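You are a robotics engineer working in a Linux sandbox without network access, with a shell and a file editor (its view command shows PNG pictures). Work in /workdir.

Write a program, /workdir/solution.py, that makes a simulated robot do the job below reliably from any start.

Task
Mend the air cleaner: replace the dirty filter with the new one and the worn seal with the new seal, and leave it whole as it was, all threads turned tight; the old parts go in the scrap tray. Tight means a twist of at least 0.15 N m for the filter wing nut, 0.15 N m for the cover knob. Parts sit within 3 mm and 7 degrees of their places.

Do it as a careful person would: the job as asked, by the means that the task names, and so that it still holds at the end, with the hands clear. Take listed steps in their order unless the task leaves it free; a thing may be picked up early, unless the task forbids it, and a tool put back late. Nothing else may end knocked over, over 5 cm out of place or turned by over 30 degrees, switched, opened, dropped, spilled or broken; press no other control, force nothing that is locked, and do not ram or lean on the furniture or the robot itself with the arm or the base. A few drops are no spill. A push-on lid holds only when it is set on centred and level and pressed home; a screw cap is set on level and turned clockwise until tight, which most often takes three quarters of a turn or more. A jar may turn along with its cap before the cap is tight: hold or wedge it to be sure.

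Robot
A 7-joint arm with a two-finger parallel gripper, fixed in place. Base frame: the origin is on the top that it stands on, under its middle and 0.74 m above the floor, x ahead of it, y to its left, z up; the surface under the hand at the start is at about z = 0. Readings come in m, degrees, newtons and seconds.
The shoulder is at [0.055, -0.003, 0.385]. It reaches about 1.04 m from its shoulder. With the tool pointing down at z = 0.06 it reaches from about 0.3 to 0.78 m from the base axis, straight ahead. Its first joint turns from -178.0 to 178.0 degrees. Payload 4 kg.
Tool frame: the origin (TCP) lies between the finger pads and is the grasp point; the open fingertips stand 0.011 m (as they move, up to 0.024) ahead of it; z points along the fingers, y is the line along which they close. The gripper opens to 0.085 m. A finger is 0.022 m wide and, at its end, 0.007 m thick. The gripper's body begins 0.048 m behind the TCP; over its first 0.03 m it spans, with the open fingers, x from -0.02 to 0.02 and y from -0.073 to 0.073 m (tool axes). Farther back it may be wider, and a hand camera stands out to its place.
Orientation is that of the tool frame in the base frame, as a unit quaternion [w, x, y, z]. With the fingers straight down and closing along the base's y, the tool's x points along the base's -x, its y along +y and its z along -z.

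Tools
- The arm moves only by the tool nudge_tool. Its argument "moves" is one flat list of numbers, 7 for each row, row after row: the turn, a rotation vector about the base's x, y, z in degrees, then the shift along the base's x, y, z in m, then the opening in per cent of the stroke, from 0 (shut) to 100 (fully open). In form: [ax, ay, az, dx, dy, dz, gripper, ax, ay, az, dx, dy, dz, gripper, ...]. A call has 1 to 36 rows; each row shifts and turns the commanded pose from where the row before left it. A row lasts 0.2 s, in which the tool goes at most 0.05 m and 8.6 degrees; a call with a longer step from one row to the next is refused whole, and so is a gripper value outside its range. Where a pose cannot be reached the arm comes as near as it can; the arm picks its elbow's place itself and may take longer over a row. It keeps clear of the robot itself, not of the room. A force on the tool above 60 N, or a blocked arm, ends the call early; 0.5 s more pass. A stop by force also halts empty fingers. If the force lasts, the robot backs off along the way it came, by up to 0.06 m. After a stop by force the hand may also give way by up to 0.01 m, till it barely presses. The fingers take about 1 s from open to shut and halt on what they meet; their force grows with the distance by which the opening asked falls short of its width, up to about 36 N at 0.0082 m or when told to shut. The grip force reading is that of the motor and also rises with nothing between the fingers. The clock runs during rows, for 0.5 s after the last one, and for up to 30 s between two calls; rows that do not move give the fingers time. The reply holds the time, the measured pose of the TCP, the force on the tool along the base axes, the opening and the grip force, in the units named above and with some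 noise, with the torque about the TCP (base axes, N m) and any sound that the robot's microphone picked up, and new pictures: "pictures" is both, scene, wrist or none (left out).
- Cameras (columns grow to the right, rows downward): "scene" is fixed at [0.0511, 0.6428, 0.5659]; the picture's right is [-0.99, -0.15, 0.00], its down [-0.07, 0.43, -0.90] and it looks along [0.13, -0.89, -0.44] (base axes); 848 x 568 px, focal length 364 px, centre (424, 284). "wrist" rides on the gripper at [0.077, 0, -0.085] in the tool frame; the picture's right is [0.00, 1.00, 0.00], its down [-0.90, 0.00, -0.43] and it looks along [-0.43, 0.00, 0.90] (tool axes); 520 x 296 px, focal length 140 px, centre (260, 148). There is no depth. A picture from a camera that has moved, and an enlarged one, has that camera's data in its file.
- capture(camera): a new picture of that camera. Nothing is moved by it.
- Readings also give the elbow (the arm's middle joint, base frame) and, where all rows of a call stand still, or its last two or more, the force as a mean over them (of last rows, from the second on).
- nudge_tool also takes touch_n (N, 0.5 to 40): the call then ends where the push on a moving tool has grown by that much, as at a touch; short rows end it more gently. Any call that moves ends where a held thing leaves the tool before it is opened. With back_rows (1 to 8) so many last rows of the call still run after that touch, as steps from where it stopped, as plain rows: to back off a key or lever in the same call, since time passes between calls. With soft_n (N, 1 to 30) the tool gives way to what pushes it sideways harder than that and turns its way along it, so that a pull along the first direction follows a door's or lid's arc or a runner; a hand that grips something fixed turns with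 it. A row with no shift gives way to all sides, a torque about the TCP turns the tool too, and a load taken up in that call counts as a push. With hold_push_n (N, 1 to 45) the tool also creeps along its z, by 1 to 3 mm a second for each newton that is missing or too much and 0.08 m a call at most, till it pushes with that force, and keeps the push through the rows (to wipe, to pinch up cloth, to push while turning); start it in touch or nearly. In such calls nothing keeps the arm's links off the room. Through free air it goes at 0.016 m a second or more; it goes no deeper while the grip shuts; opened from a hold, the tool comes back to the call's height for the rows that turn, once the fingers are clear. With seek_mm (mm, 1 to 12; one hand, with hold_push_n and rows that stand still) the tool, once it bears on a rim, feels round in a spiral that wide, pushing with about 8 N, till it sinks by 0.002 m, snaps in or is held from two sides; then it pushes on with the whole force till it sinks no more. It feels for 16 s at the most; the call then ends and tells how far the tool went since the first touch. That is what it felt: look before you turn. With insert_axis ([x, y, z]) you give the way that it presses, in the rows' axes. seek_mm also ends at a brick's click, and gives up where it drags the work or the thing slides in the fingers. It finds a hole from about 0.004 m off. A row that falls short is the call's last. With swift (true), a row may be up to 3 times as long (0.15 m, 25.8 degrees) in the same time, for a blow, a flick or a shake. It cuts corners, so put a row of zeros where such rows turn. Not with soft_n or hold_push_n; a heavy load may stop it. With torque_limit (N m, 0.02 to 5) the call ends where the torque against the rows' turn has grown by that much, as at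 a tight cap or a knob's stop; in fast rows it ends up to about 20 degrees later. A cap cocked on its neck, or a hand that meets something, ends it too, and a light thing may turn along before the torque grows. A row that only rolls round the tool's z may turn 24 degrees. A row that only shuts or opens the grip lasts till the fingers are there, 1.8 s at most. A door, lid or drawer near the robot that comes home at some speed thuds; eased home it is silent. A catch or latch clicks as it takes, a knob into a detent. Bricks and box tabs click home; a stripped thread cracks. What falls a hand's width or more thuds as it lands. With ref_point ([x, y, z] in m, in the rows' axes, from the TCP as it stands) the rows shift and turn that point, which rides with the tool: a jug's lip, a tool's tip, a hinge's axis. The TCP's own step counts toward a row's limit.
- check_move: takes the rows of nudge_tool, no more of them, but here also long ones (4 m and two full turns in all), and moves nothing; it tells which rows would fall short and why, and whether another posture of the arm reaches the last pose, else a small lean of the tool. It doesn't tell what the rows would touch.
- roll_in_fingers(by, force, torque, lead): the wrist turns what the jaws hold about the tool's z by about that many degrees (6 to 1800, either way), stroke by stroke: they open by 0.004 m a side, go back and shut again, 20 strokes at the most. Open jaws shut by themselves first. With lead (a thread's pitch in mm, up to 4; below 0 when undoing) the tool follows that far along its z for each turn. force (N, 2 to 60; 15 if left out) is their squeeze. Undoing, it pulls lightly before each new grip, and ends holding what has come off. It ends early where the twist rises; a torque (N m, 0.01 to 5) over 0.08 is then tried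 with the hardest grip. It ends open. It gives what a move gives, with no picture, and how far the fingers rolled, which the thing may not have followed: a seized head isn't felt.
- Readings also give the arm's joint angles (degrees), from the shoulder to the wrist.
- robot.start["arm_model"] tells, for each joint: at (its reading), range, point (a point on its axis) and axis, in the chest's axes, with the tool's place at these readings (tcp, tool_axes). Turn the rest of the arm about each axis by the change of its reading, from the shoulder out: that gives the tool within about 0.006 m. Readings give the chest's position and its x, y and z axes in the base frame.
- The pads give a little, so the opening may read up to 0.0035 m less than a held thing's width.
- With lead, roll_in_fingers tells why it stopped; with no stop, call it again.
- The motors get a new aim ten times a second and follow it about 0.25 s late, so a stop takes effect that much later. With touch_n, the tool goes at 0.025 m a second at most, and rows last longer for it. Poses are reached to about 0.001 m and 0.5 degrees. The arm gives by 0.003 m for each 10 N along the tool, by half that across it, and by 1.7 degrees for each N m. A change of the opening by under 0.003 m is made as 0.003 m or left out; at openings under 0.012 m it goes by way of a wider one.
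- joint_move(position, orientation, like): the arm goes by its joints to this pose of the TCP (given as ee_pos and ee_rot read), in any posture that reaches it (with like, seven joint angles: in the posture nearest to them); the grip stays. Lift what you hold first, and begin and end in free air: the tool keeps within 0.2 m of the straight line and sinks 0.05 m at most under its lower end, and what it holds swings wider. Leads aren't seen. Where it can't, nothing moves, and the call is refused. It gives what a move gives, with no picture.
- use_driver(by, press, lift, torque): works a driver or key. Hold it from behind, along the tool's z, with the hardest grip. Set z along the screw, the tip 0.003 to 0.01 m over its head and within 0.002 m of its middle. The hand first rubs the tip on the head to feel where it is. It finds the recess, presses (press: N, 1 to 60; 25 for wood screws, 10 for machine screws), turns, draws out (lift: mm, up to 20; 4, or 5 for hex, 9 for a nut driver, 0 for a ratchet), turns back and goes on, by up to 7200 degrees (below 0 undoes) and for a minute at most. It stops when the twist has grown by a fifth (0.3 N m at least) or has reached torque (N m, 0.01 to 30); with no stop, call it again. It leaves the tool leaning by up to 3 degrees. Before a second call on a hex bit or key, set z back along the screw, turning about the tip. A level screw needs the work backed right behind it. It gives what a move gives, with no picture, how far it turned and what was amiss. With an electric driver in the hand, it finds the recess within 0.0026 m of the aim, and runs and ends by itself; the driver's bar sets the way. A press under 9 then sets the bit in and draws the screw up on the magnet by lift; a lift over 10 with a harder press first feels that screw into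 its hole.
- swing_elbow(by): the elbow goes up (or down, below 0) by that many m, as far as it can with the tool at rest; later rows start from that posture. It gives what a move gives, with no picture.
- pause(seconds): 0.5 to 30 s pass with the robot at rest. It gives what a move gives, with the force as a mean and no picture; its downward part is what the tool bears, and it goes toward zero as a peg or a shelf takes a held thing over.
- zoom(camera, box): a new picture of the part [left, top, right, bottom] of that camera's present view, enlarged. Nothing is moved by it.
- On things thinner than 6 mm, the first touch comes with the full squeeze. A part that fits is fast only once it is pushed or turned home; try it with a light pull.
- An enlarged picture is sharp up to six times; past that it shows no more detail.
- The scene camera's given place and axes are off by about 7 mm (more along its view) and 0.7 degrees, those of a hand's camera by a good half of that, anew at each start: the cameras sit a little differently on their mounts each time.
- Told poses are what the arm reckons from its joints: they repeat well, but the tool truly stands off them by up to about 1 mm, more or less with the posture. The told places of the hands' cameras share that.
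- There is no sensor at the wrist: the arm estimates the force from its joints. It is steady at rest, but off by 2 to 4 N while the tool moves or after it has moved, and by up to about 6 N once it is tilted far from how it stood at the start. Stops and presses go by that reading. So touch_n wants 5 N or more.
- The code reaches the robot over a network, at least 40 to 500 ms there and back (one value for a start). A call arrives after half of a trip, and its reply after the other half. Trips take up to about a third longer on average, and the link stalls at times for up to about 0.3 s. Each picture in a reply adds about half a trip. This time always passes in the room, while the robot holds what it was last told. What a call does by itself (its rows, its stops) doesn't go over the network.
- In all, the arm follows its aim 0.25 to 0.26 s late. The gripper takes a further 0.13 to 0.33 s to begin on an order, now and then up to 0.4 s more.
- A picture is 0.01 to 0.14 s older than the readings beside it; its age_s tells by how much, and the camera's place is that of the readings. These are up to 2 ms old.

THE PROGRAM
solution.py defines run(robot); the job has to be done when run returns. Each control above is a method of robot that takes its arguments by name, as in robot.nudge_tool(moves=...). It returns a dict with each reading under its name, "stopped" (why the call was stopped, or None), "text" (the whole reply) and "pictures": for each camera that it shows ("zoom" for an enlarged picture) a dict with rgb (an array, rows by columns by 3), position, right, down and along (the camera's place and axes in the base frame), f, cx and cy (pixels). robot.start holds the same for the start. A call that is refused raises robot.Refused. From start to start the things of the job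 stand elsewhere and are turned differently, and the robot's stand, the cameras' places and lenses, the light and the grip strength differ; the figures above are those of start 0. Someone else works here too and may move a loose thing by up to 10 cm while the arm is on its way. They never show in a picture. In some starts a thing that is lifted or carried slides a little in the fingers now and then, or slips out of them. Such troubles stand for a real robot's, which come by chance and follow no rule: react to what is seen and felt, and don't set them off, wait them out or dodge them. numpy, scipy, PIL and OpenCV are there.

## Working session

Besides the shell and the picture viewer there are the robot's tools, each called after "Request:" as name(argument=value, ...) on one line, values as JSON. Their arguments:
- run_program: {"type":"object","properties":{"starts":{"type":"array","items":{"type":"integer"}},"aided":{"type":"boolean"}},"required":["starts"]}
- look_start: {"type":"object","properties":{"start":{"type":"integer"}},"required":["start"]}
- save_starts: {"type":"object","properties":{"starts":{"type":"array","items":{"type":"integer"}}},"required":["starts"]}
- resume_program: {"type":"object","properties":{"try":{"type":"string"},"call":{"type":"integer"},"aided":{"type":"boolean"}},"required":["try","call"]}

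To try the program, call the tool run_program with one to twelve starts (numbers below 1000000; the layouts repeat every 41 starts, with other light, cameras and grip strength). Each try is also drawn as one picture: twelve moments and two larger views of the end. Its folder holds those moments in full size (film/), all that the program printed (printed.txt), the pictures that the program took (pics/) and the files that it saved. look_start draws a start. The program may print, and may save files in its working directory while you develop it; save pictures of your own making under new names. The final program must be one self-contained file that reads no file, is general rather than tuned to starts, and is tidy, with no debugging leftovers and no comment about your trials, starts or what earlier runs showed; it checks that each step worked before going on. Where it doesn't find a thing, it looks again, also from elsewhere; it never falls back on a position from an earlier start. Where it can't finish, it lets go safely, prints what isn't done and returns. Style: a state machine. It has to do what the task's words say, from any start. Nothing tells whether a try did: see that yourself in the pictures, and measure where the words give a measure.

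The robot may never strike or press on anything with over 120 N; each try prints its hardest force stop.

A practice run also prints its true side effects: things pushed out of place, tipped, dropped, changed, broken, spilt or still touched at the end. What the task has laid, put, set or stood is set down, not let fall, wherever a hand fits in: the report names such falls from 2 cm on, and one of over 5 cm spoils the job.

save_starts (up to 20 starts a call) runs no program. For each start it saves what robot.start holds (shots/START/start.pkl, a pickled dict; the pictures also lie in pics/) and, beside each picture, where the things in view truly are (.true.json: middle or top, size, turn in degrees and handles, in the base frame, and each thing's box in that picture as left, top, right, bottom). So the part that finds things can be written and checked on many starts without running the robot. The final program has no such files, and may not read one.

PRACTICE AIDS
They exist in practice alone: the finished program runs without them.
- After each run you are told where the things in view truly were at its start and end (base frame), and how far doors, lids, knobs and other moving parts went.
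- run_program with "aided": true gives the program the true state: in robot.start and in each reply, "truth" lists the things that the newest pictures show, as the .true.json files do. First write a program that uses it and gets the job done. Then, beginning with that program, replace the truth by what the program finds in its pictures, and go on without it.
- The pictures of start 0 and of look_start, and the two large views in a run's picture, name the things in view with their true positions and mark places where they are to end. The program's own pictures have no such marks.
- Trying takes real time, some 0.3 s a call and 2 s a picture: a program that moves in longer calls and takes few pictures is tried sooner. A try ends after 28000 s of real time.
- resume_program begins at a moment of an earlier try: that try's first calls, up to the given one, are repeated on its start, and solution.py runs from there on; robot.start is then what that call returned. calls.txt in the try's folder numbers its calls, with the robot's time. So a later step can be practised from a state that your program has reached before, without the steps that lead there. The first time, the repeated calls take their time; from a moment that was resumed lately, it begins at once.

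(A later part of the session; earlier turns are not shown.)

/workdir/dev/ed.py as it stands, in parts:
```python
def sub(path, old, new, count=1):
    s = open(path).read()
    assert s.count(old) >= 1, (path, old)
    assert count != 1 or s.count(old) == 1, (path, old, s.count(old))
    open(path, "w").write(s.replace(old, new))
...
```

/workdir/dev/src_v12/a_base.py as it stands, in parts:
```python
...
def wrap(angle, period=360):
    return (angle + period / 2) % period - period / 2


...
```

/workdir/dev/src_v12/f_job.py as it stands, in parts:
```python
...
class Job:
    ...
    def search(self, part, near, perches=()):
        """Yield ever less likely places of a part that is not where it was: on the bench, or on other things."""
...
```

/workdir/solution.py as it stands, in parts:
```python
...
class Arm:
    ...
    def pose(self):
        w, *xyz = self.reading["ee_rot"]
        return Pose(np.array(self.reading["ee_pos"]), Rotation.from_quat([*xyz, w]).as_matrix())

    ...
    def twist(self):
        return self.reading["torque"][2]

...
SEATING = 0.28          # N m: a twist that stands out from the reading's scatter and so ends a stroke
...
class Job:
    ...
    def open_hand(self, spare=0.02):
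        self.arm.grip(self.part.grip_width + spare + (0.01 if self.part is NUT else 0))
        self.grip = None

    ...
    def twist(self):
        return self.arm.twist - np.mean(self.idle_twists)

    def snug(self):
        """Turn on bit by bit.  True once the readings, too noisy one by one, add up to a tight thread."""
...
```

```bash
cd /workdir && md5sum solution.py && cat runs/084_start*/printed.txt | grep wound | tr '\n' ';' ; echo; for r in $(ls -d runs/084_start* | head -3); do echo $r; grep -B14 -A14 "M twist True" $r/log.txt | grep -v "^--" | sed -E 's/ lean [-0-9.]+//; s/ F \[[^]]*\]//; s/j3567.*[0-9] ( |s)/\1/; s/\{.*\}/{}/' | cut -c1-110 | head -62 | awk 'NR>4 && NR<27 || NR>34 && NR<56'; done
```

```text
46e8d9ca66b7571a75f74fcd7531ce07  solution.py
nut: wound 2211 base 1 more 28 sat 0.91 left at 0.43;knob: wound 2184 base 0 more 9 sat 0.29 left at 0.46;nut: wound 2184 base 0 more 25 sat 0.91 left at 0.49;knob: wound 2185 base 0 more 24 sat 0.70 left at 0.44;nut: wound 2212 base 0 more 22 sat 0.77 left at 0.47;knob: wound 2189 base 0 more 12 sat 0.49 left at 0.54;nut: wound 2222 base 0 more 28 sat 0.95 left at 0.49;knob: wound 2196 base 0 more 9 sat 0.19 left at 0.68;nut: wound 2219 base 1 more 25 sat 0.88 left at 0.50;knob: wound 2195 base 0 more 9 sat 0.24 left at 0.47;nut: wound 2209 base 0 more 24 sat 0.81 left at 0.44;knob: wound 2193 base 0 more 25 sat 0.81 left at 0.29;nut: wound 2172 base 0 more 32 sat 0.68 left at 0.23;knob: wound 2193 base 0 more 16 sat 0.46 left at 0.59;nut: wound 2216 base 0 more 24 sat 0.95 left at 0.50;knob: wound 2193 base 0 more 5 sat 0.15 left at 0.49;nut: wound 2203 base 0 more 23 sat 0.82 left at 0.44;knob: wound 2192 base 0 more 8 sat 0.28 left at 0.42;nut: wound 2229 base 1 more 23 sat 0.85 left at 0.44;knob: wound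 2188 base 0 more 28 sat 0.47 left at 0.37;nut: wound 2219 base 1 more 20 sat 0.73 left at 0.45;knob: wound 2185 base 0 more 28 sat 0.51 left at 0.35;nut: wound 2208 base 0 more 30 sat 0.85 left at 0.41;knob: wound 2178 base 0 more 16 sat 0.44 left at 0.33;
runs/084_start248
 849.9 #438   . nudge 1  [501.7 -226.3 114.6] yaw 62.7 T -0.13 w 18.9 ff 36  
 857.3 #439   . nudge 26 {} [502.1 -226.3 113.8] yaw -117.3 T 0.07 w 18.9 ff 36  
 859.0 #440   . nudge 1  [502.7 -226.8 113.9] yaw -117.3 T -0.11 w 49.6 ff 0  
 862.2 #441   . nudge 13  [502.4 -226.7 114.4] yaw 62.7 T -0.08 w 49.6 ff 0  
 863.9 #442   . nudge 1  [501.7 -226.3 114.2] yaw 62.6 T -0.11 w 18.9 ff 36  
 865.9 #443   . nudge 26 {} [502.4 -225.8 114.1] yaw 27.4 T -0.17 w 17.0 ff 36 stopped in row 7: the torque gr
 867.2 #444   . nudge 3  [502.0 -225.9 114.1] yaw 22.6 T 0.21 w 17.7 ff 36  
 868.2 #445   . nudge 2  [502.0 -226.1 114.1] yaw 19.3 T 0.17 w 18.0 ff 36  
 869.2 #446   . nudge 2  [501.7 -226.0 114.0] yaw 16.6 T 0.33 w 18.0 ff 36  
 870.3 #447   . nudge 2  [501.7 -226.0 114.0] yaw 13.6 T 0.32 w 18.3 ff 36  
 870.3 #447  M twist True zero -0.05 wound 2160
 871.7 #448   . nudge 1  [501.7 -226.1 114.0] yaw 13.0 T -0.08 w 49.3 ff 0  
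 873.3 #449   . nudge 1  [501.7 -226.0 114.0] yaw 13.2 T 0.04 w 18.3 ff 36  
 874.6 #451   . nudge 2  [501.6 -226.0 114.0] yaw 10.8 T 0.41 w 18.3 ff 35  
 875.9 #453   . nudge 2  [501.6 -226.0 114.0] yaw 7.6 T 0.45 w 18.3 ff 36  
 877.1 #455   . nudge 2  [501.6 -226.0 114.0] yaw 4.8 T 0.51 w 18.3 ff 36  
 878.3 #457   . nudge 2  [501.6 -226.0 114.0] yaw 1.8 T 0.49 w 18.3 ff 36  
 879.5 #459   . nudge 2  [501.6 -226.0 114.0] yaw -1.1 T 0.65 w 18.3 ff 36  
 880.8 #461   . nudge 2  [501.6 -226.0 113.9] yaw -3.9 T 0.73 w 18.3 ff 36  
 882.0 #463   . nudge 2  [501.6 -226.0 113.9] yaw -6.9 T 0.81 w 18.3 ff 36  
 883.2 #465   . nudge 2  [501.6 -226.0 113.9] yaw -9.6 T 0.68 w 18.3 ff 36  
 884.4 #467   . nudge 2  [501.5 -225.9 113.9] yaw -12.7 T 0.87 w 18.9 ff 35  
1107.4 #586   . nudge 13  [501.8 -226.3 159.4] yaw 63.3 T -0.15 w 50.5 ff 0  
1108.8 #587   . nudge 1  [501.3 -226.5 159.3] yaw 63.1 T -0.22 w 29.1 ff 36  
1110.0 #588   . nudge 26 {} [501.3 -226.5 159.3] yaw 59.5 T -0.13 w 29.1 ff 36 stopped in row 3: the torque gr
1111.2 #589   . nudge 3  [501.3 -226.4 159.3] yaw 54.3 T 0.27 w 29.1 ff 35  
1112.2 #590   . nudge 2  [501.3 -226.4 159.2] yaw 51.4 T 0.15 w 29.1 ff 36  
1113.3 #591   . nudge 2  [501.2 -226.3 159.2] yaw 48.4 T 0.3 w 29.1 ff 35  
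1114.3 #592   . nudge 2  [501.2 -226.3 159.2] yaw 45.6 T 0.17 w 29.1 ff 36  
1115.3 #593   . nudge 2  [501.2 -226.3 159.2] yaw 42.6 T 0.22 w 29.1 ff 36  
1116.3 #594   . nudge 2  [501.2 -226.3 159.1] yaw 39.6 T 0.26 w 29.1 ff 36  
1116.3 #594  M twist True zero -0.06 wound 2160
1117.8 #595   . nudge 1  [501.3 -226.3 159.1] yaw 38.8 T -0.03 w 50.5 ff 0  
1119.2 #596   . nudge 1  [501.2 -226.3 159.2] yaw 38.8 T 0.2 w 29.1 ff 36  
1120.6 #598   . nudge 2  [501.2 -226.3 159.1] yaw 36.8 T 0.58 w 29.1 ff 36  
1121.8 #600   . nudge 2  [501.3 -226.2 159.1] yaw 33.7 T 0.38 w 29.1 ff 35  
1123.0 #602   . nudge 2  [501.3 -226.1 159.1] yaw 30.9 T 0.47 w 29.1 ff 36  
1124.2 #604   . nudge 2  [501.7 -226.0 159.0] yaw 27.7 T 0.37 w 29.5 ff 36  
1125.4 #606   . nudge 2  [501.2 -226.2 158.9] yaw 24.5 T 0.46 w 29.5 ff 36  
1126.6 #608   . nudge 2  [501.4 -226.1 158.9] yaw 21.6 T 0.34 w 30.1 ff 36  
1127.8 #610   . nudge 2  [501.6 -226.0 158.8] yaw 18.5 T 0.24 w 30.1 ff 36  
1129.0 #612   . nudge 2  [501.7 -226.0 158.8] yaw 15.4 T 0.29 w 29.5 ff 36  
1130.4 #614   . nudge 2  [501.6 -226.0 158.8] yaw 12.1 T 0.23 w 29.5 ff 36  
runs/084_start250
 905.0 #434   . nudge 13  [444.1 -380.5 113.8] yaw 45.4 T -0.06 w 49.6 ff 0  
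 906.9 #435   . nudge 1  [444.1 -380.5 113.8] yaw 45.2 T -0.05 w 18.8 ff 43  
 915.4 #436   . nudge 25 {} [443.7 -381.1 113.1] yaw -134.7 T 0.07 w 18.8 ff 43  
 917.1 #437   . nudge 1  [444.3 -380.7 113.3] yaw -134.8 T 0.07 w 49.6 ff 0  
 920.5 #438   . nudge 13  [444.3 -380.8 113.8] yaw 45.4 T 0.12 w 49.6 ff 0  
 922.2 #439   . nudge 1  [443.6 -380.9 114.4] yaw 45.1 T 0.05 w 17.6 ff 43  
 923.8 #440   . nudge 25 {} [443.7 -380.9 114.3] yaw 33.2 T -0.1 w 17.2 ff 43 stopped in row 4: the torque gre
 925.1 #441   . nudge 3  [443.7 -380.9 114.3] yaw 28.2 T 0.4 w 17.6 ff 43  
 926.2 #442   . nudge 2  [443.6 -381.0 114.3] yaw 25.2 T 0.37 w 18.0 ff 43  
 927.3 #443   . nudge 2  [443.5 -381.0 114.3] yaw 22.0 T 0.34 w 18.0 ff 42  
 927.3 #443  M twist True zero 0.03 wound 2160
 929.1 #444   . nudge 1  [443.5 -381.0 114.3] yaw 21.4 T 0.04 w 48.8 ff 0  
 931.1 #445   . nudge 1  [443.5 -381.0 114.3] yaw 21.5 T 0.16 w 18.4 ff 43  
 932.5 #447   . nudge 2  [443.7 -380.9 114.3] yaw 19.1 T 0.37 w 18.4 ff 43  
 933.9 #449   . nudge 2  [443.6 -380.9 114.3] yaw 15.6 T 0.29 w 18.4 ff 43  
 935.3 #451   . nudge 2  [443.3 -381.0 114.2] yaw 12.7 T 0.21 w 18.8 ff 42  
 936.7 #453   . nudge 2  [443.8 -380.8 114.2] yaw 9.8 T 0.21 w 18.8 ff 43  
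 938.1 #455   . nudge 2  [443.5 -380.9 114.2] yaw 6.7 T 0.2 w 18.8 ff 43  
 939.5 #457   . nudge 2  [443.7 -380.9 114.2] yaw 3.7 T 0.1 w 18.8 ff 42  
 940.9 #459   . nudge 2  [443.3 -380.9 114.2] yaw 0.6 T 0.13 w 18.4 ff 43  
 942.3 #461   . nudge 2  [443.6 -380.8 114.2] yaw -2.5 T 0.13 w 18.4 ff 42  
 943.9 #463   . nudge 2  [443.1 -380.8 114.2] yaw -5.6 T 0.09 w 18.4 ff 43  
1204.1 #611   . nudge 13  [445.5 -380.9 160.7] yaw 45.5 T -0.05 w 50.4 ff 0  
1205.8 #612   . nudge 1  [444.0 -380.0 160.2] yaw 45.5 T -0.04 w 29.2 ff 42  
1213.1 #613   . nudge 25 {} [443.6 -380.8 159.9] yaw -134.5 T 0.03 w 29.2 ff 43  
1215.5 #614   . nudge 1  [443.6 -380.8 159.8] yaw -134.5 T -0.09 w 50.8 ff 0  
1219.2 #615   . nudge 13  [445.8 -381.2 160.2] yaw 45.5 T -0.07 w 50.4 ff 0  
1220.9 #616   . nudge 1  [444.2 -379.8 160.5] yaw 45.5 T 0.15 w 29.2 ff 43  
1222.6 #617   . nudge 25 {} [444.3 -380.0 160.1] yaw 28.8 T -0.32 w 29.2 ff 43 stopped in row 4: the torque gr
1223.9 #618   . nudge 3  [444.4 -380.1 160.1] yaw 23.8 T 0.39 w 28.8 ff 42  
1225.0 #619   . nudge 2  [444.4 -380.1 160.0] yaw 21.0 T 0.53 w 28.8 ff 43  
1225.0 #619  M twist True zero 0.00 wound 2160
1226.6 #620   . nudge 1  [444.3 -380.2 160.0] yaw 20.3 T 0.08 w 50.4 ff 0  
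1228.3 #621   . nudge 1  [444.4 -380.1 160.1] yaw 20.3 T -0.05 w 28.8 ff 43  
1229.7 #623   . nudge 2  [444.4 -380.2 160.0] yaw 18.1 T 0.44 w 28.8 ff 43  
1231.1 #625   . nudge 2  [444.4 -380.2 160.0] yaw 15.2 T 0.54 w 28.8 ff 42  
1232.5 #627   . nudge 2  [444.5 -380.4 159.8] yaw 12.4 T 0.51 w 28.8 ff 43  
1234.0 #629   . nudge 2  [444.5 -380.4 159.8] yaw 9.4 T 0.7 w 29.2 ff 42  
1235.4 #631   . nudge 2  [444.5 -380.5 159.7] yaw 6.5 T 0.58 w 29.2 ff 43  
1236.8 #633   . nudge 2  [444.5 -380.5 159.7] yaw 3.7 T 0.75 w 29.2 ff 43  
1238.2 #635   . nudge 2  [444.6 -380.5 159.6] yaw 0.8 T 0.77 w 29.2 ff 43  
1239.6 #637   . nudge 2  [444.7 -380.5 159.6] yaw -2.3 T 0.75 w 29.2 ff 43  
1241.1 #639   . nudge 2  [444.9 -380.6 159.5] yaw -5.3 T 0.81 w 29.6 ff 42  
runs/084_start386
 906.5 #475   . nudge 13  [169.2 -408.2 114.6] yaw 15.1 T -0.11 w 49.5 ff 0  
 908.3 #476   . nudge 1  [168.9 -408.1 113.9] yaw 15.3 T -0.1 w 18.7 ff 41  
 915.5 #477   . nudge 25 {} [168.9 -408.0 113.5] yaw -164.9 T 0.0 w 18.7 ff 41  
 917.0 #478   . nudge 1  [168.9 -408.0 113.5] yaw -164.9 T -0.04 w 49.5 ff 0  
 920.2 #479   . nudge 13  [169.5 -408.0 114.6] yaw 15.1 T 0.06 w 49.5 ff 0  
 921.9 #480   . nudge 1  [168.9 -407.9 114.6] yaw 15.2 T 0.02 w 18.7 ff 41  
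 924.0 #481   . nudge 25 {} [168.9 -408.1 114.6] yaw -25.5 T -0.13 w 17.2 ff 41 stopped in row 8: the torque g
 925.3 #482   . nudge 3  [169.4 -408.3 114.6] yaw -30.3 T 0.36 w 17.5 ff 41  
 926.3 #483   . nudge 2  [169.3 -408.3 114.6] yaw -33.2 T 0.31 w 17.9 ff 41  
 927.3 #484   . nudge 2  [169.2 -408.2 114.6] yaw -36.2 T 0.29 w 17.9 ff 41  
 927.3 #484  M twist True zero -0.04 wound 2160
 928.8 #485   . nudge 1  [169.1 -408.2 114.6] yaw -37.2 T -0.07 w 48.8 ff 0  
 930.4 #486   . nudge 1  [169.1 -408.2 114.6] yaw -37.0 T 0.16 w 18.3 ff 41  
 931.6 #488   . nudge 2  [169.0 -408.1 114.6] yaw -39.3 T 0.56 w 18.3 ff 41  
 932.8 #490   . nudge 2  [169.0 -408.1 114.6] yaw -42.2 T 0.45 w 18.3 ff 40  
 934.2 #492   . nudge 2  [169.0 -408.1 114.6] yaw -45.0 T 0.5 w 18.3 ff 40  
 935.4 #494   . nudge 2  [168.9 -408.1 114.5] yaw -47.6 T 0.68 w 18.3 ff 41  
 936.6 #496   . nudge 2  [168.9 -408.1 114.5] yaw -50.9 T 0.69 w 18.3 ff 41  
 937.9 #498   . nudge 2  [168.9 -408.1 114.5] yaw -53.6 T 0.85 w 18.3 ff 40  
 939.1 #500   . nudge 2  [168.9 -408.0 114.5] yaw -56.6 T 0.55 w 18.3 ff 40  
 940.3 #502   . nudge 2  [168.9 -407.9 114.5] yaw -59.7 T 0.84 w 18.3 ff 41  
 941.5 #504   . nudge 2  [168.9 -407.8 114.6] yaw -62.7 T 0.71 w 18.3 ff 41  
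1222.5 #675   . nudge 13  [168.1 -407.6 159.9] yaw 15.2 T 0.14 w 50.3 ff 0  
1223.9 #676   . nudge 1  [168.1 -407.6 160.0] yaw 14.9 T 0.11 w 29.3 ff 41  
1229.5 #677   . nudge 25 {} [167.6 -407.8 159.5] yaw -164.9 T 0.1 w 29.3 ff 41  
1230.9 #678   . nudge 1  [167.6 -407.8 159.5] yaw -164.9 T -0.02 w 50.3 ff 0  
1234.2 #679   . nudge 13  [167.7 -407.8 159.6] yaw 14.9 T 0.02 w 50.3 ff 0  
1235.8 #680   . nudge 1  [167.4 -407.8 159.5] yaw 14.9 T 0.2 w 29.3 ff 41  
1237.4 #681   . nudge 25 {} [167.7 -407.5 159.5] yaw -4.6 T -0.55 w 28.9 ff 41 stopped in row 5: the torque gr
1238.7 #682   . nudge 3  [167.8 -407.5 159.5] yaw -8.9 T 0.5 w 28.9 ff 41  
1239.7 #683   . nudge 2  [167.8 -407.5 159.5] yaw -11.5 T 0.58 w 29.3 ff 40  
1239.7 #683  M twist True zero -0.03 wound 2160
1241.1 #684   . nudge 1  [167.9 -407.6 159.5] yaw -12.7 T -0.02 w 50.3 ff 0  
1242.6 #685   . nudge 1  [167.9 -407.6 159.5] yaw -12.7 T -0.21 w 29.3 ff 40  
1243.8 #687   . nudge 2  [167.9 -407.6 159.5] yaw -14.7 T 0.56 w 29.3 ff 41  
1245.0 #689   . nudge 2  [167.9 -407.6 159.4] yaw -17.7 T 0.62 w 29.3 ff 41  
1246.2 #691   . nudge 2  [168.0 -407.6 159.4] yaw -20.5 T 0.55 w 29.3 ff 40  
1247.5 #693   . nudge 2  [168.1 -407.6 159.3] yaw -23.3 T 0.69 w 29.3 ff 41  
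1248.7 #695   . nudge 2  [168.3 -407.8 159.3] yaw -26.3 T 0.82 w 29.6 ff 40  
1249.9 #697   . nudge 2  [167.7 -407.5 159.2] yaw -29.5 T 0.67 w 29.6 ff 41  
1251.2 #699   . nudge 2  [168.1 -407.7 159.2] yaw -32.6 T 0.46 w 30.0 ff 41  
1252.4 #701   . nudge 2  [167.9 -407.6 159.1] yaw -35.9 T 0.45 w 30.0 ff 40  
1253.6 #703   . nudge 2  [167.9 -407.6 159.1] yaw -38.8 T 0.32 w 29.6 ff 41  
```

```bash
cd /workdir && cat > dev/spring.py <<'EOF'
import glob, re, collections, numpy as np
S = collections.defaultdict(list)
for log in sorted(glob.glob('runs/0[6-8]*_start*/log.txt')):
    state = part = None; last = None; verdict = None; audited = False
    for l in open(log):
        if ' STATE ' in l:
            w = l.split('STATE')[1].split(); state, part = w[0], w[1] if len(w) > 1 else ''; last = None; audited = False
        if state != 'tighten' or audited: continue
        if 'M twist' in l: verdict = l.split('M twist')[1].split()[0]
        m = re.search(r'#(\d+) +\. nudge (\d+) .*yaw (-?[\d.]+) .* T (-?[\d.]+) w ([\d.]+) ff (\d+)(.*)', l)
        if not m: continue
        cur = dict(n=m[1], rows=int(m[2]), yaw=float(m[3]), T=float(m[4]), w=float(m[5]), ff=int(m[6]), stop='stopped' in m[7])
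        if last and last['ff'] > 15 and cur['ff'] < 3 and cur['rows'] == 1:
            kind = ('snug ' + verdict) if verdict in ('True', 'False') else 'stopped' if last['stop'] else 'stroke' if last['rows'] > 5 else 'old small step'
            S[part, kind].append((round((last['yaw'] - cur['yaw'] + 180) % 360 - 180, 1), log.split('/')[1] + '#' + cur['n']))
            audited = verdict == 'True'; verdict = None
        last = cur
for k in sorted(S):
    print(k, len(S[k]), sorted(collections.Counter(v for v, _ in S[k]).items()))
for k in S:
    if 'snug' in k[1]: print(k, sorted(S[k])[:3], sorted(S[k])[-3:])
EOF
python dev/spring.py; sed -n '/    def open_hand/,/^$/p;/    def close_on/,/^$/p' src/f_job.py; sed -n '/^class Pose/,/^def /p' src/a_base.py | grep -A3 "def yaw"
```

```text
('knob', 'old small step') 41 [(0.0, 19), (0.1, 1), (0.3, 1), (0.4, 1), (0.5, 2), (0.6, 4), (0.7, 6), (0.8, 2), (0.9, 1), (1.0, 1), (1.1, 1), (1.3, 1), (1.5, 1)]
('knob', 'snug False') 4 [(0.0, 3), (0.2, 1)]
('knob', 'snug True') 12 [(0.6, 1), (0.7, 3), (0.8, 2), (0.9, 1), (1.0, 1), (1.2, 2), (1.3, 1), (1.4, 1)]
('knob', 'stroke') 332 [(-0.6, 3), (-0.5, 28), (-0.4, 12), (-0.3, 19), (-0.2, 15), (-0.1, 37), (0.0, 144), (0.1, 32), (0.2, 24), (0.3, 8), (0.4, 3), (0.5, 5), (0.6, 2)]
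('wing', 'old small step') 44 [(-0.1, 3), (0.0, 19), (0.1, 1), (0.3, 1), (0.4, 1), (0.5, 2), (0.6, 5), (0.7, 6), (0.8, 2), (1.1, 3), (1.3, 1)]
('wing', 'snug False') 12 [(0.0, 10), (0.1, 2)]
('wing', 'snug True') 12 [(0.5, 1), (0.6, 4), (0.7, 2), (0.8, 2), (1.0, 1), (1.1, 2)]
('wing', 'stroke') 330 [(-0.7, 2), (-0.6, 12), (-0.5, 16), (-0.4, 21), (-0.3, 12), (-0.2, 29), (-0.1, 55), (0.0, 152), (0.1, 18), (0.2, 7), (0.3, 2), (0.5, 3), (0.6, 1)]
('wing', 'snug True') [(0.5, '084_start418#446'), (0.6, '084_start248#448'), (0.6, '084_start250#444')] [(1.0, '084_start386#485'), (1.1, '084_start398#441'), (1.1, '084_start415#433')]
('knob', 'snug True') [(0.6, '084_start418#622'), (0.7, '084_start250#620'), (0.7, '084_start406#648')] [(1.2, '084_start408#630'), (1.3, '084_start398#586'), (1.4, '084_start414#627')]
('wing', 'snug False') [(0.0, '084_start386#450'), (0.0, '084_start406#437'), (0.0, '084_start406#485')] [(0.0, '084_start418#431'), (0.1, '084_start414#448'), (0.1, '084_start417#474')]
('knob', 'snug False') [(0.0, '084_start386#622'), (0.0, '084_start386#670'), (0.0, '084_start414#575')] [(0.0, '084_start386#670'), (0.0, '084_start414#575'), (0.2, '084_start386#646')]
    def close_on(self, grip, anyhow=False):
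        arm, part = self.arm, self.part
        arm.grip(part.squeeze)
        if part is NEW_SEAL:
            arm.rest()
        if not arm.clasps or not (anyhow or abs(arm.width - part.grip_width) < 0.009):
            raise Setback(f"the fingers missed the {part.name}")
        self.grip, self.held_width = grip, arm.width

    def open_hand(self, spare=0.02):
        self.arm.grip(self.part.grip_width + spare + (0.01 if self.part is NUT else 0))
        self.grip = None

    def yaw(self):
        """Heading of the x axis, read off the y axis so that it holds at any lean."""
        side = np.cross(UP, self.R[:, 0]) @ self.R[:, 1]
        y = self.R[:, 1] * (1 if side >= 0 else -1)
```

```bash
cd /workdir && md5sum solution.py dev/final_v12.py && wc -l solution.py && grep -n "def tighten" -A 60 src/f_job.py && grep -n "def snug" -A 40 src/f_job.py && grep -n "def twist" -A 20 src/f_job.py && grep -n "TIGHT\|SEATING" src/*.py
```

```text
46e8d9ca66b7571a75f74fcd7531ce07  solution.py
46e8d9ca66b7571a75f74fcd7531ce07  dev/final_v12.py
2083 solution.py
770:    def tighten(self):
771-        arm, part, middle = self.arm, self.part, self.stroke_middle()
772-        if self.grip is None:
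773-            self.take_thread(middle)
774-        thread = 360 * part.free_run / part.lead
775-        for _ in range(30):
776-            before = wrap(arm.aim.yaw - middle)
777-            pace = 15 if 0 < self.wound < thread - 540 else 7.5
778-            stopped = self.wind(-before - 90, part.seat + 0.0003, pace, torque_limit=SEATING)
779-            tight = (stopped or self.twist() > SEATING) and self.snug()
780-            after = wrap(arm.aim.yaw - middle)
781-            self.wound += before - after
782-            self.open_hand()
783-            if tight:
784-                if self.wound < 0.6 * thread:
785-                    raise Setback(f"the {part.name} binds before it is down")
786-                return State.CHECK
787-            self.wind(180 if after < -75 else 0, part.seat)
788-            self.close_on(grip_on(part, 0))
789-        raise Setback(f"the {part.name} does not get tight")
790-
791-    def check(self):
792-        part, bench = self.part, self.bench
793-        if self.goal is Goal.STUD:
794-            self.rise()
795-            self.sight_fitted()
796-            return self.next_step()
797-        pose, sure = self.measure_loose(part, bench.loose[part].p)
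798-        if sure < SURE:
799-            raise Setback(f"the {part.name} is not where it was set down")
800-        bench.loose[part] = pose
801-        if self.goal is Goal.TRAY:
802-            self.sight_tray()
803-        return State.CHOOSE
804-
805-    def recover(self):
806-        arm, part, bench = self.arm, self.part, self.bench
807-        if bench.tray is None:
808-            return State.SURVEY
809-        if self.lifts_clear():
810-            return State.LAY_ASIDE
811-        if self.grip is not None and not (self.holding() and part in bench.stack):
812-            self.lose(self.underside())
813-        elif part in bench.loose:
814-            self.lose(bench.loose[part].p)
815-        self.open_hand(0.03)
816-        self.rise()
817-        if part in bench.stack and self.goal is Goal.STUD and self.setbacks % 3 == 0:
818-            again = [(NEW_SEAL, Goal.ASIDE), (NEW_SEAL, Goal.STUD)] if part is NEW_FILTER else []
819-            self.steps[:0] = [(part, Goal.ASIDE), *again]
820-        return State.CHOOSE
821-
822-    def find(self):
823-        part, bench, near = self.part, self.bench, self.last_place
824-        perches = [at_height(pose.p, 0) for pose in bench.loose.values()]
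825-        places = self.search(part, near, perches)
826-        if apart(near, bench.stud) < PAN.radius:
827-            self.peek(bench.stud)
828-            if self.on_stud(self.arm.close_up(at_height(bench.stud, 0.06), 0.07)):
829-                bench.stack.append(part)
830-                return State.CHOOSE
503:    def snug(self):
504-        """Turn on bit by bit.  True once the readings, too noisy one by one, add up to a tight thread."""
505-        excess = 0.0
506-        for step in (6, 3, 3, 3, 3, 3, 3, 3):
507-            self.wind(-step, self.underside()[2], 3)
508-            excess = max(0.0, excess + min(self.twist() - TIGHT, 1.5 * TIGHT))
509-            if excess > 2 * TIGHT:
510-                return True
511-        return False
512-
513-    def rescue_grasps(self, without, anyhow=False):
514-        """Open the hand for the part as it lies; returns the (cost, tool pose) options that have room.
515-
516-        They are square to the part and let the wrist turn it upright, or a quarter turn towards that;
517-        `anyhow` adds all that can just get hold of it.
518-        """
519-        part, pose = self.part, self.bench.loose[self.part]
520-        floor = max(0.0, pose.apply(np.vstack(whole(part).pieces))[:, 2].min())
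521-        middle, width, offsets = pose.apply(waist(part)), part.grip_width, [(0, 0, 0)]
522-        yaws = (self.square_to(pose) if part is NUT else
523-                azimuth(pose.R[:, 2]) + np.array([0, 180]) if 25 < pose.tilt < 155 else None)
524-        mouth_up = pose.tilt > 120 and part in (COVER, NEW_FILTER)
525-        if mouth_up:
526-            middle = pose.apply(UP * 0.007)
527-        elif part is COVER and pose.tilt > 60:
528-            middle = pose.apply(UP * (COVER_SHOULDER + 0.018))
529-        if mouth_up and part is COVER:
530-            width, offsets = COVER_WALL, [(0, side * (part.radius - COVER_WALL / 2), 0) for side in (1, -1)]
531-        elif anyhow:
532-            yaws, offsets = None, [(ahead, 0, 0) for ahead in (0, -0.006)]
533-        if part is NUT and anyhow:
534-            width = 2 * part.radius
535-        self.arm.grip(width + (0.012 if anyhow else 0.022))
536-        reach = round(middle[2] - floor, 3)
537-        low = max(0.0015, reach - 0.014) if pose.tilt > 25 else part.grip_level
538-        options = []
539-        for lean, offset in itertools.product((LEANS[0], -20, 0, 15, 30, 45, LEANS[1]), offsets):
540-            grip = pinch(width, low, reach + 0.008, lean).moved(offset)
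541-            for cost, hand in self.grasps(grip, [at_height(middle, floor)], without, yaws):
542-                wanted = righting_lean(pose.inverse() @ hand)
543-                left = abs(wanted - np.clip(wanted, *LEANS)) - (100 if mouth_up else max(10, pose.tilt - 80))
500:    def twist(self):
501-        return self.arm.twist - np.mean(self.idle_twists)
502-
503-    def snug(self):
504-        """Turn on bit by bit.  True once the readings, too noisy one by one, add up to a tight thread."""
505-        excess = 0.0
506-        for step in (6, 3, 3, 3, 3, 3, 3, 3):
507-            self.wind(-step, self.underside()[2], 3)
508-            excess = max(0.0, excess + min(self.twist() - TIGHT, 1.5 * TIGHT))
509-            if excess > 2 * TIGHT:
510-                return True
511-        return False
512-
513-    def rescue_grasps(self, without, anyhow=False):
514-        """Open the hand for the part as it lies; returns the (cost, tool pose) options that have room.
515-
516-        They are square to the part and let the wrist turn it upright, or a quarter turn towards that;
517-        `anyhow` adds all that can just get hold of it.
518-        """
519-        part, pose = self.part, self.bench.loose[self.part]
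520-        floor = max(0.0, pose.apply(np.vstack(whole(part).pieces))[:, 2].min())
src/f_job.py:23:    TIGHTEN = auto()
src/f_job.py:43:TIGHT = 0.2             # N m: the 0.15 asked for, and a margin
src/f_job.py:44:SEATING = 0.28          # N m: a twist that stands out from the reading's scatter and so ends a stroke
src/f_job.py:508:            excess = max(0.0, excess + min(self.twist() - TIGHT, 1.5 * TIGHT))
src/f_job.py:509:            if excess > 2 * TIGHT:
src/f_job.py:606:            return State.TIGHTEN if part.lead else State.CHECK if part is NEW_SEAL else State.PRESS
src/f_job.py:778:            stopped = self.wind(-before - 90, part.seat + 0.0003, pace, torque_limit=SEATING)
src/f_job.py:779:            tight = (stopped or self.twist() > SEATING) and self.snug()
```

```bash
cd /workdir && cat build.sh && cat dev/ed.py && cat dev/spring.py && ls dev | head -100 && ls runs | tail -20
```

```text
#!/bin/bash
# build.sh final | build.sh dev [resume-pickle]
cd /workdir
cat src/a_base.py src/b_parts.py src/c_vision.py src/d_bench.py src/e_arm.py src/f_job.py > solution.py
if [ "$1" != final ]; then cat dev/wrap.py >> solution.py; echo "RESUME = '$2'" >> solution.py; fi
python -m pyflakes solution.py 2>/dev/null | head; python -c "import ast;ast.parse(open('solution.py').read())"; wc -l solution.py
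def sub(path, old, new, count=1):
    s = open(path).read()
    assert s.count(old) >= 1, (path, old)
    assert count != 1 or s.count(old) == 1, (path, old, s.count(old))
    open(path, "w").write(s.replace(old, new))
A, P, V, B, R, J = ("/workdir/src/%s.py" % n for n in ("a_base", "b_parts", "c_vision", "d_bench", "e_arm", "f_job"))
import glob, re, collections, numpy as np
S = collections.defaultdict(list)
for log in sorted(glob.glob('runs/0[6-8]*_start*/log.txt')):
    state = part = None; last = None; verdict = None; audited = False
    for l in open(log):
        if ' STATE ' in l:
            w = l.split('STATE')[1].split(); state, part = w[0], w[1] if len(w) > 1 else ''; last = None; audited = False
        if state != 'tighten' or audited: continue
        if 'M twist' in l: verdict = l.split('M twist')[1].split()[0]
        m = re.search(r'#(\d+) +\. nudge (\d+) .*yaw (-?[\d.]+) .* T (-?[\d.]+) w ([\d.]+) ff (\d+)(.*)', l)
        if not m: continue
        cur = dict(n=m[1], rows=int(m[2]), yaw=float(m[3]), T=float(m[4]), w=float(m[5]), ff=int(m[6]), stop='stopped' in m[7])
        if last and last['ff'] > 15 and cur['ff'] < 3 and cur['rows'] == 1:
            kind = ('snug ' + verdict) if verdict in ('True', 'False') else 'stopped' if last['stop'] else 'stroke' if last['rows'] > 5 else 'old small step'
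            S[part, kind].append((round((last['yaw'] - cur['yaw'] + 180) % 360 - 180, 1), log.split('/')[1] + '#' + cur['n']))
            audited = verdict == 'True'; verdict = None
        last = cur
for k in sorted(S):
    print(k, len(S[k]), sorted(collections.Counter(v for v, _ in S[k]).items()))
for k in S:
    if 'snug' in k[1]: print(k, sorted(S[k])[:3], sorted(S[k])[-3:])
audit.py
burnt.py
cal0.py
cal1.py
cand_v12.py
chroma.py
drops.py
ed.py
exp.sh
exp1.py
exp25.py
exp_nut1.py
extra.py
extra3.py
final_060.py
final_v10.py
final_v11.py
final_v12.py
final_v8.py
final_v9.py
glare2.py
glare_test.py
hues.pkl
inner.py
lay.py
lib1.py
looks.py
many.py
meas.py
mk.sh
off.py
only_survey.py
ov.py
p1.py
p10.py
p11.py
p12.py
p13.py
p14.py
p15.py
p16.py
p17.py
p18.py
p19.py
p2.py
p20.py
p21.py
p22.py
p23.py
p24.py
p25.py
p26.py
p27.py
p28.py
p29.py
p3.py
p30.py
p31.py
p32.py
p4.py
p5.py
p6.py
p7.py
p8.py
p9.py
probe_twist.py
probe_twist2.py
prof.py
spring.py
src_v1
src_v10
src_v11
src_v12
src_v2
src_v3
src_v4
src_v5
src_v6
src_v7
src_v8
src_v9
surveys.py
t_c.py
t_c1.py
t_c2.py
t_c3.py
t_c4.py
t_c5.py
t_c6.py
t_c7.py
t_f.py
t_fit.py
t_g.py
t_h.py
t_hue.py
t_hue2.py
t_k.py
t_k2.py
t_k3.py
t_knob.py
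090_start247
090_start328
090_start390
090_start396
090_start433
090_start440
091_start443
091_start444
091_start445
091_start446
091_start447
091_start448
091_start449
091_start450
091_start451
091_start452
091_start453
091_start454
092_start446
093_start446
```

```bash
cd /workdir && grep -n "def open_hand" -A 14 src/f_job.py && grep -n "def wind" -A 22 src/f_job.py && grep -n "def take_thread" -A 26 src/f_job.py && sed -n 36,52p src/f_job.py && grep -n "def grip" -A 16 src/e_arm.py && python dev/spring.py 2>&1 | tail -14 | cut -c1-400
```

```text
430:    def open_hand(self, spare=0.02):
431-        self.arm.grip(self.part.grip_width + spare + (0.01 if self.part is NUT else 0))
432-        self.grip = None
433-
434-    def raised(self, height=PASSING_HEIGHT):
435-        """The tool pose straight above the present one at which nothing reaches below this height."""
436-        aim = self.arm.aim
437-        return aim.moved(UP * max(0, height + self.lowest(aim) - aim.p[2]))
438-
439-    def rise(self, height=PASSING_HEIGHT):
440-        """Go straight up as far as can be, and then out of a posture that leaves the joints no room."""
441-        with contextlib.suppress(Setback):
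442-            self.arm.go(self.raised(height), CARRY)
443-        if self.arm.cramped:
444-            self.arm.reset_posture()
476:    def wind(self, angle, level, pace=15, pull=0.0, **guard):
477-        """Roll the hand about the stud and follow the thread, from the part's underside at `level` on.
478-
479-        A gripped part draws the hand towards the stud's true axis, which the next stroke then uses.
480-        """
481-        arm, bench, grip = self.arm, self.bench, self.grip or grip_on(self.part, 0)
482-        climb = self.part.lead * angle / 360 if self.grip else 0
483-        poses = [Pose(at_height(bench.stud, level + share * climb), rot_z(arm.aim.yaw + share * angle)) @ grip
484-                 for share in np.linspace(0, 1, math.ceil(abs(angle) / pace) + 1)]
485-        if pull:
486-            poses += [poses[-1].moved(UP * pull * share) for share in (0.4, 0.8, 1)]
487-        stopped = arm.follow(poses, **guard)
488-        if self.grip is None:
489-            self.idle_twists.append(arm.twist)
490-        elif not stopped:
491-            bench.stud = bench.stud + 0.4 * at_height(arm.pose.p - arm.aim.p, 0)
492-        return stopped
493-
494-    def comes_free(self, angle, level, pace=15):
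495-        """Make a stroke, then pull lightly.  True if the thread does not hold the part."""
496-        before = self.arm.pose.p[2]
497-        self.wind(angle, level, pace, pull=0.003 + max(0, self.underside()[2] - level))
498-        return self.arm.pose.p[2] > before + self.part.lead * angle / 360 + 0.0018
465:    def take_thread(self, middle):
466-        """Grip the nut or the knob on the stud, at a heading within the strokes' range."""
467-        part, grip = self.part, grip_on(self.part, 0)
468-        self.open_hand()
469-        pose = self.sight_fitted()
470-        yaw = middle if part is NUT else middle + (68 if self.goal is Goal.STUD else -68)
471-        hand = Pose(at_height(self.bench.stud, part.seat), rot_z(yaw + wrap(pose.yaw - yaw, part.period))) @ grip
472-        self.travel(Pose(at_height(hand.p, PASSING_HEIGHT + 0.025), hand.R))
473-        self.reach_down(hand, 0.025)
474-        self.close_on(grip)
475-
476-    def wind(self, angle, level, pace=15, pull=0.0, **guard):
477-        """Roll the hand about the stud and follow the thread, from the part's underside at `level` on.
478-
479-        A gripped part draws the hand towards the stud's true axis, which the next stroke then uses.
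480-        """
481-        arm, bench, grip = self.arm, self.bench, self.grip or grip_on(self.part, 0)
482-        climb = self.part.lead * angle / 360 if self.grip else 0
483-        poses = [Pose(at_height(bench.stud, level + share * climb), rot_z(arm.aim.yaw + share * angle)) @ grip
484-                 for share in np.linspace(0, 1, math.ceil(abs(angle) / pace) + 1)]
485-        if pull:
486-            poses += [poses[-1].moved(UP * pull * share) for share in (0.4, 0.8, 1)]
487-        stopped = arm.follow(poses, **guard)
488-        if self.grip is None:
489-            self.idle_twists.append(arm.twist)
490-        elif not stopped:
491-            bench.stud = bench.stud + 0.4 * at_height(arm.pose.p - arm.aim.p, 0)
         (NEW_SEAL, Goal.STUD), (NEW_FILTER, Goal.STUD), (NUT, Goal.STUD), (COVER, Goal.STUD), (KNOB, Goal.STUD))

PATIENCE = 24           # setbacks and rescues that the whole job may have
OVERHEAD = 0.30         # clear over all that stands on the bench
PASSING_HEIGHT = 0.165  # clear over the cleaner; the empty hand travels no lower
CARRY_HEIGHT = 0.05     # clear over the tray; a load travels this low wherever there is room
LEANS = (-35, 55)       # how far the hand can lean close over the bench
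TIGHT = 0.2             # N m: the 0.15 asked for, and a margin
SEATING = 0.28          # N m: a twist that stands out from the reading's scatter and so ends a stroke
PRESS_OPENING = 0.02
# How the edge of the shut fingers goes to tip the nut up: (distance before the rim it turns over, height).
TIPPING_PATH = ((0.034, 0.012), (0.009, 0.012), (0.006, 0.0143), (0.003, 0.0155), (0.0, 0.016), (-0.008, 0.016))


def righting_lean(grip):
    """The lean of the hand that holds a part most nearly upright, with the tool at `grip` on it."""
    return math.degrees(math.atan2(grip.R[2, 0], -grip.R[2, 2]))
186:    def grip(self, opening):
187-        """Open or shut the fingers; asked again if the call ends early."""
188-        self.opening = min(opening, STROKE)
189-        try:
190-            self.follow([self.aim])
191-        except Setback:
192-            self.follow([self.aim])
193-
194-    def raise_elbow(self):
195-        if abs(self.reading["joint angles"][2]) > 35:
196-            self.reading = self.robot.swing_elbow(by=0.3)
197-            if np.linalg.norm(self.pose.p - self.aim.p) > 0.003:
198-                self.follow([self.aim] * 3)
199-
200-    def reset_posture(self):
201-        """Go high and turn the joints to the posture that leaves the hand most room to roll."""
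202-        angle = float(np.clip(bearing(self.aim.p), -70, 70))
('knob', 'old small step') 41 [(0.0, 19), (0.1, 1), (0.3, 1), (0.4, 1), (0.5, 2), (0.6, 4), (0.7, 6), (0.8, 2), (0.9, 1), (1.0, 1), (1.1, 1), (1.3, 1), (1.5, 1)]
('knob', 'snug False') 4 [(0.0, 3), (0.2, 1)]
('knob', 'snug True') 12 [(0.6, 1), (0.7, 3), (0.8, 2), (0.9, 1), (1.0, 1), (1.2, 2), (1.3, 1), (1.4, 1)]
('knob', 'stroke') 332 [(-0.6, 3), (-0.5, 28), (-0.4, 12), (-0.3, 19), (-0.2, 15), (-0.1, 37), (0.0, 144), (0.1, 32), (0.2, 24), (0.3, 8), (0.4, 3), (0.5, 5), (0.6, 2)]
('wing', 'old small step') 44 [(-0.1, 3), (0.0, 19), (0.1, 1), (0.3, 1), (0.4, 1), (0.5, 2), (0.6, 5), (0.7, 6), (0.8, 2), (1.1, 3), (1.3, 1)]
('wing', 'snug False') 12 [(0.0, 10), (0.1, 2)]
('wing', 'snug True') 12 [(0.5, 1), (0.6, 4), (0.7, 2), (0.8, 2), (1.0, 1), (1.1, 2)]
('wing', 'stroke') 330 [(-0.7, 2), (-0.6, 12), (-0.5, 16), (-0.4, 21), (-0.3, 12), (-0.2, 29), (-0.1, 55), (0.0, 152), (0.1, 18), (0.2, 7), (0.3, 2), (0.5, 3), (0.6, 1)]
('wing', 'snug True') [(0.5, '084_start418#446'), (0.6, '084_start248#448'), (0.6, '084_start250#444')] [(1.0, '084_start386#485'), (1.1, '084_start398#441'), (1.1, '084_start415#433')]
('knob', 'snug True') [(0.6, '084_start418#622'), (0.7, '084_start250#620'), (0.7, '084_start406#648')] [(1.2, '084_start408#630'), (1.3, '084_start398#586'), (1.4, '084_start414#627')]
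('wing', 'snug False') [(0.0, '084_start386#450'), (0.0, '084_start406#437'), (0.0, '084_start406#485')] [(0.0, '084_start418#431'), (0.1, '084_start414#448'), (0.1, '084_start417#474')]
('knob', 'snug False') [(0.0, '084_start386#622'), (0.0, '084_start386#670'), (0.0, '084_start414#575')] [(0.0, '084_start386#670'), (0.0, '084_start414#575'), (0.2, '084_start386#646')]
```

```bash
cd /workdir/dev && cat > p33.py <<'EOF'
from ed import *
sub(J, '''            tight = (stopped or self.twist() > SEATING) and self.snug()
            after = wrap(arm.aim.yaw - middle)
            self.wound += before - after
            self.open_hand()
            if tight:
''', '''            resists = (stopped or self.twist() > SEATING) and self.snug()
            after, strained = wrap(arm.aim.yaw - middle), arm.pose.yaw
            self.wound += before - after
            self.open_hand()
            if resists and wrap(strained - arm.pose.yaw) > SPRING:
''')
sub(J, '''PRESS_OPENING = 0.02
''', '''SPRING = 0.35           # degrees: the wrist, wound up by a tight thread, springs on by more as the fingers let go
PRESS_OPENING = 0.02
''')
EOF
python p33.py && cd .. && ./build.sh final && awk 'length>120' solution.py | wc -l && diff solution.py dev/final_v12.py; cp solution.py dev/final_v13.py; cp -r src dev/src_v13; grep -n "def yaw" -B1 -A5 src/a_base.py
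```

```text
2084 solution.py
0
1209d1208
< SPRING = 0.35           # degrees: the wrist, wound up by a tight thread, springs on by more as the fingers let go
1944,1945c1943,1944
<             resists = (stopped or self.twist() > SEATING) and self.snug()
<             after, strained = wrap(arm.aim.yaw - middle), arm.pose.yaw
---
>             tight = (stopped or self.twist() > SEATING) and self.snug()
>             after = wrap(arm.aim.yaw - middle)
1948c1947
<             if resists and wrap(strained - arm.pose.yaw) > SPRING:
---
>             if tight:
90-    @property
91:    def yaw(self):
92-        """Heading of the x axis, read off the y axis so that it holds at any lean."""
93-        side = np.cross(UP, self.R[:, 0]) @ self.R[:, 1]
94-        y = self.R[:, 1] * (1 if side >= 0 else -1)
95-        return math.degrees(math.atan2(-y[0], y[1]))
96-
```

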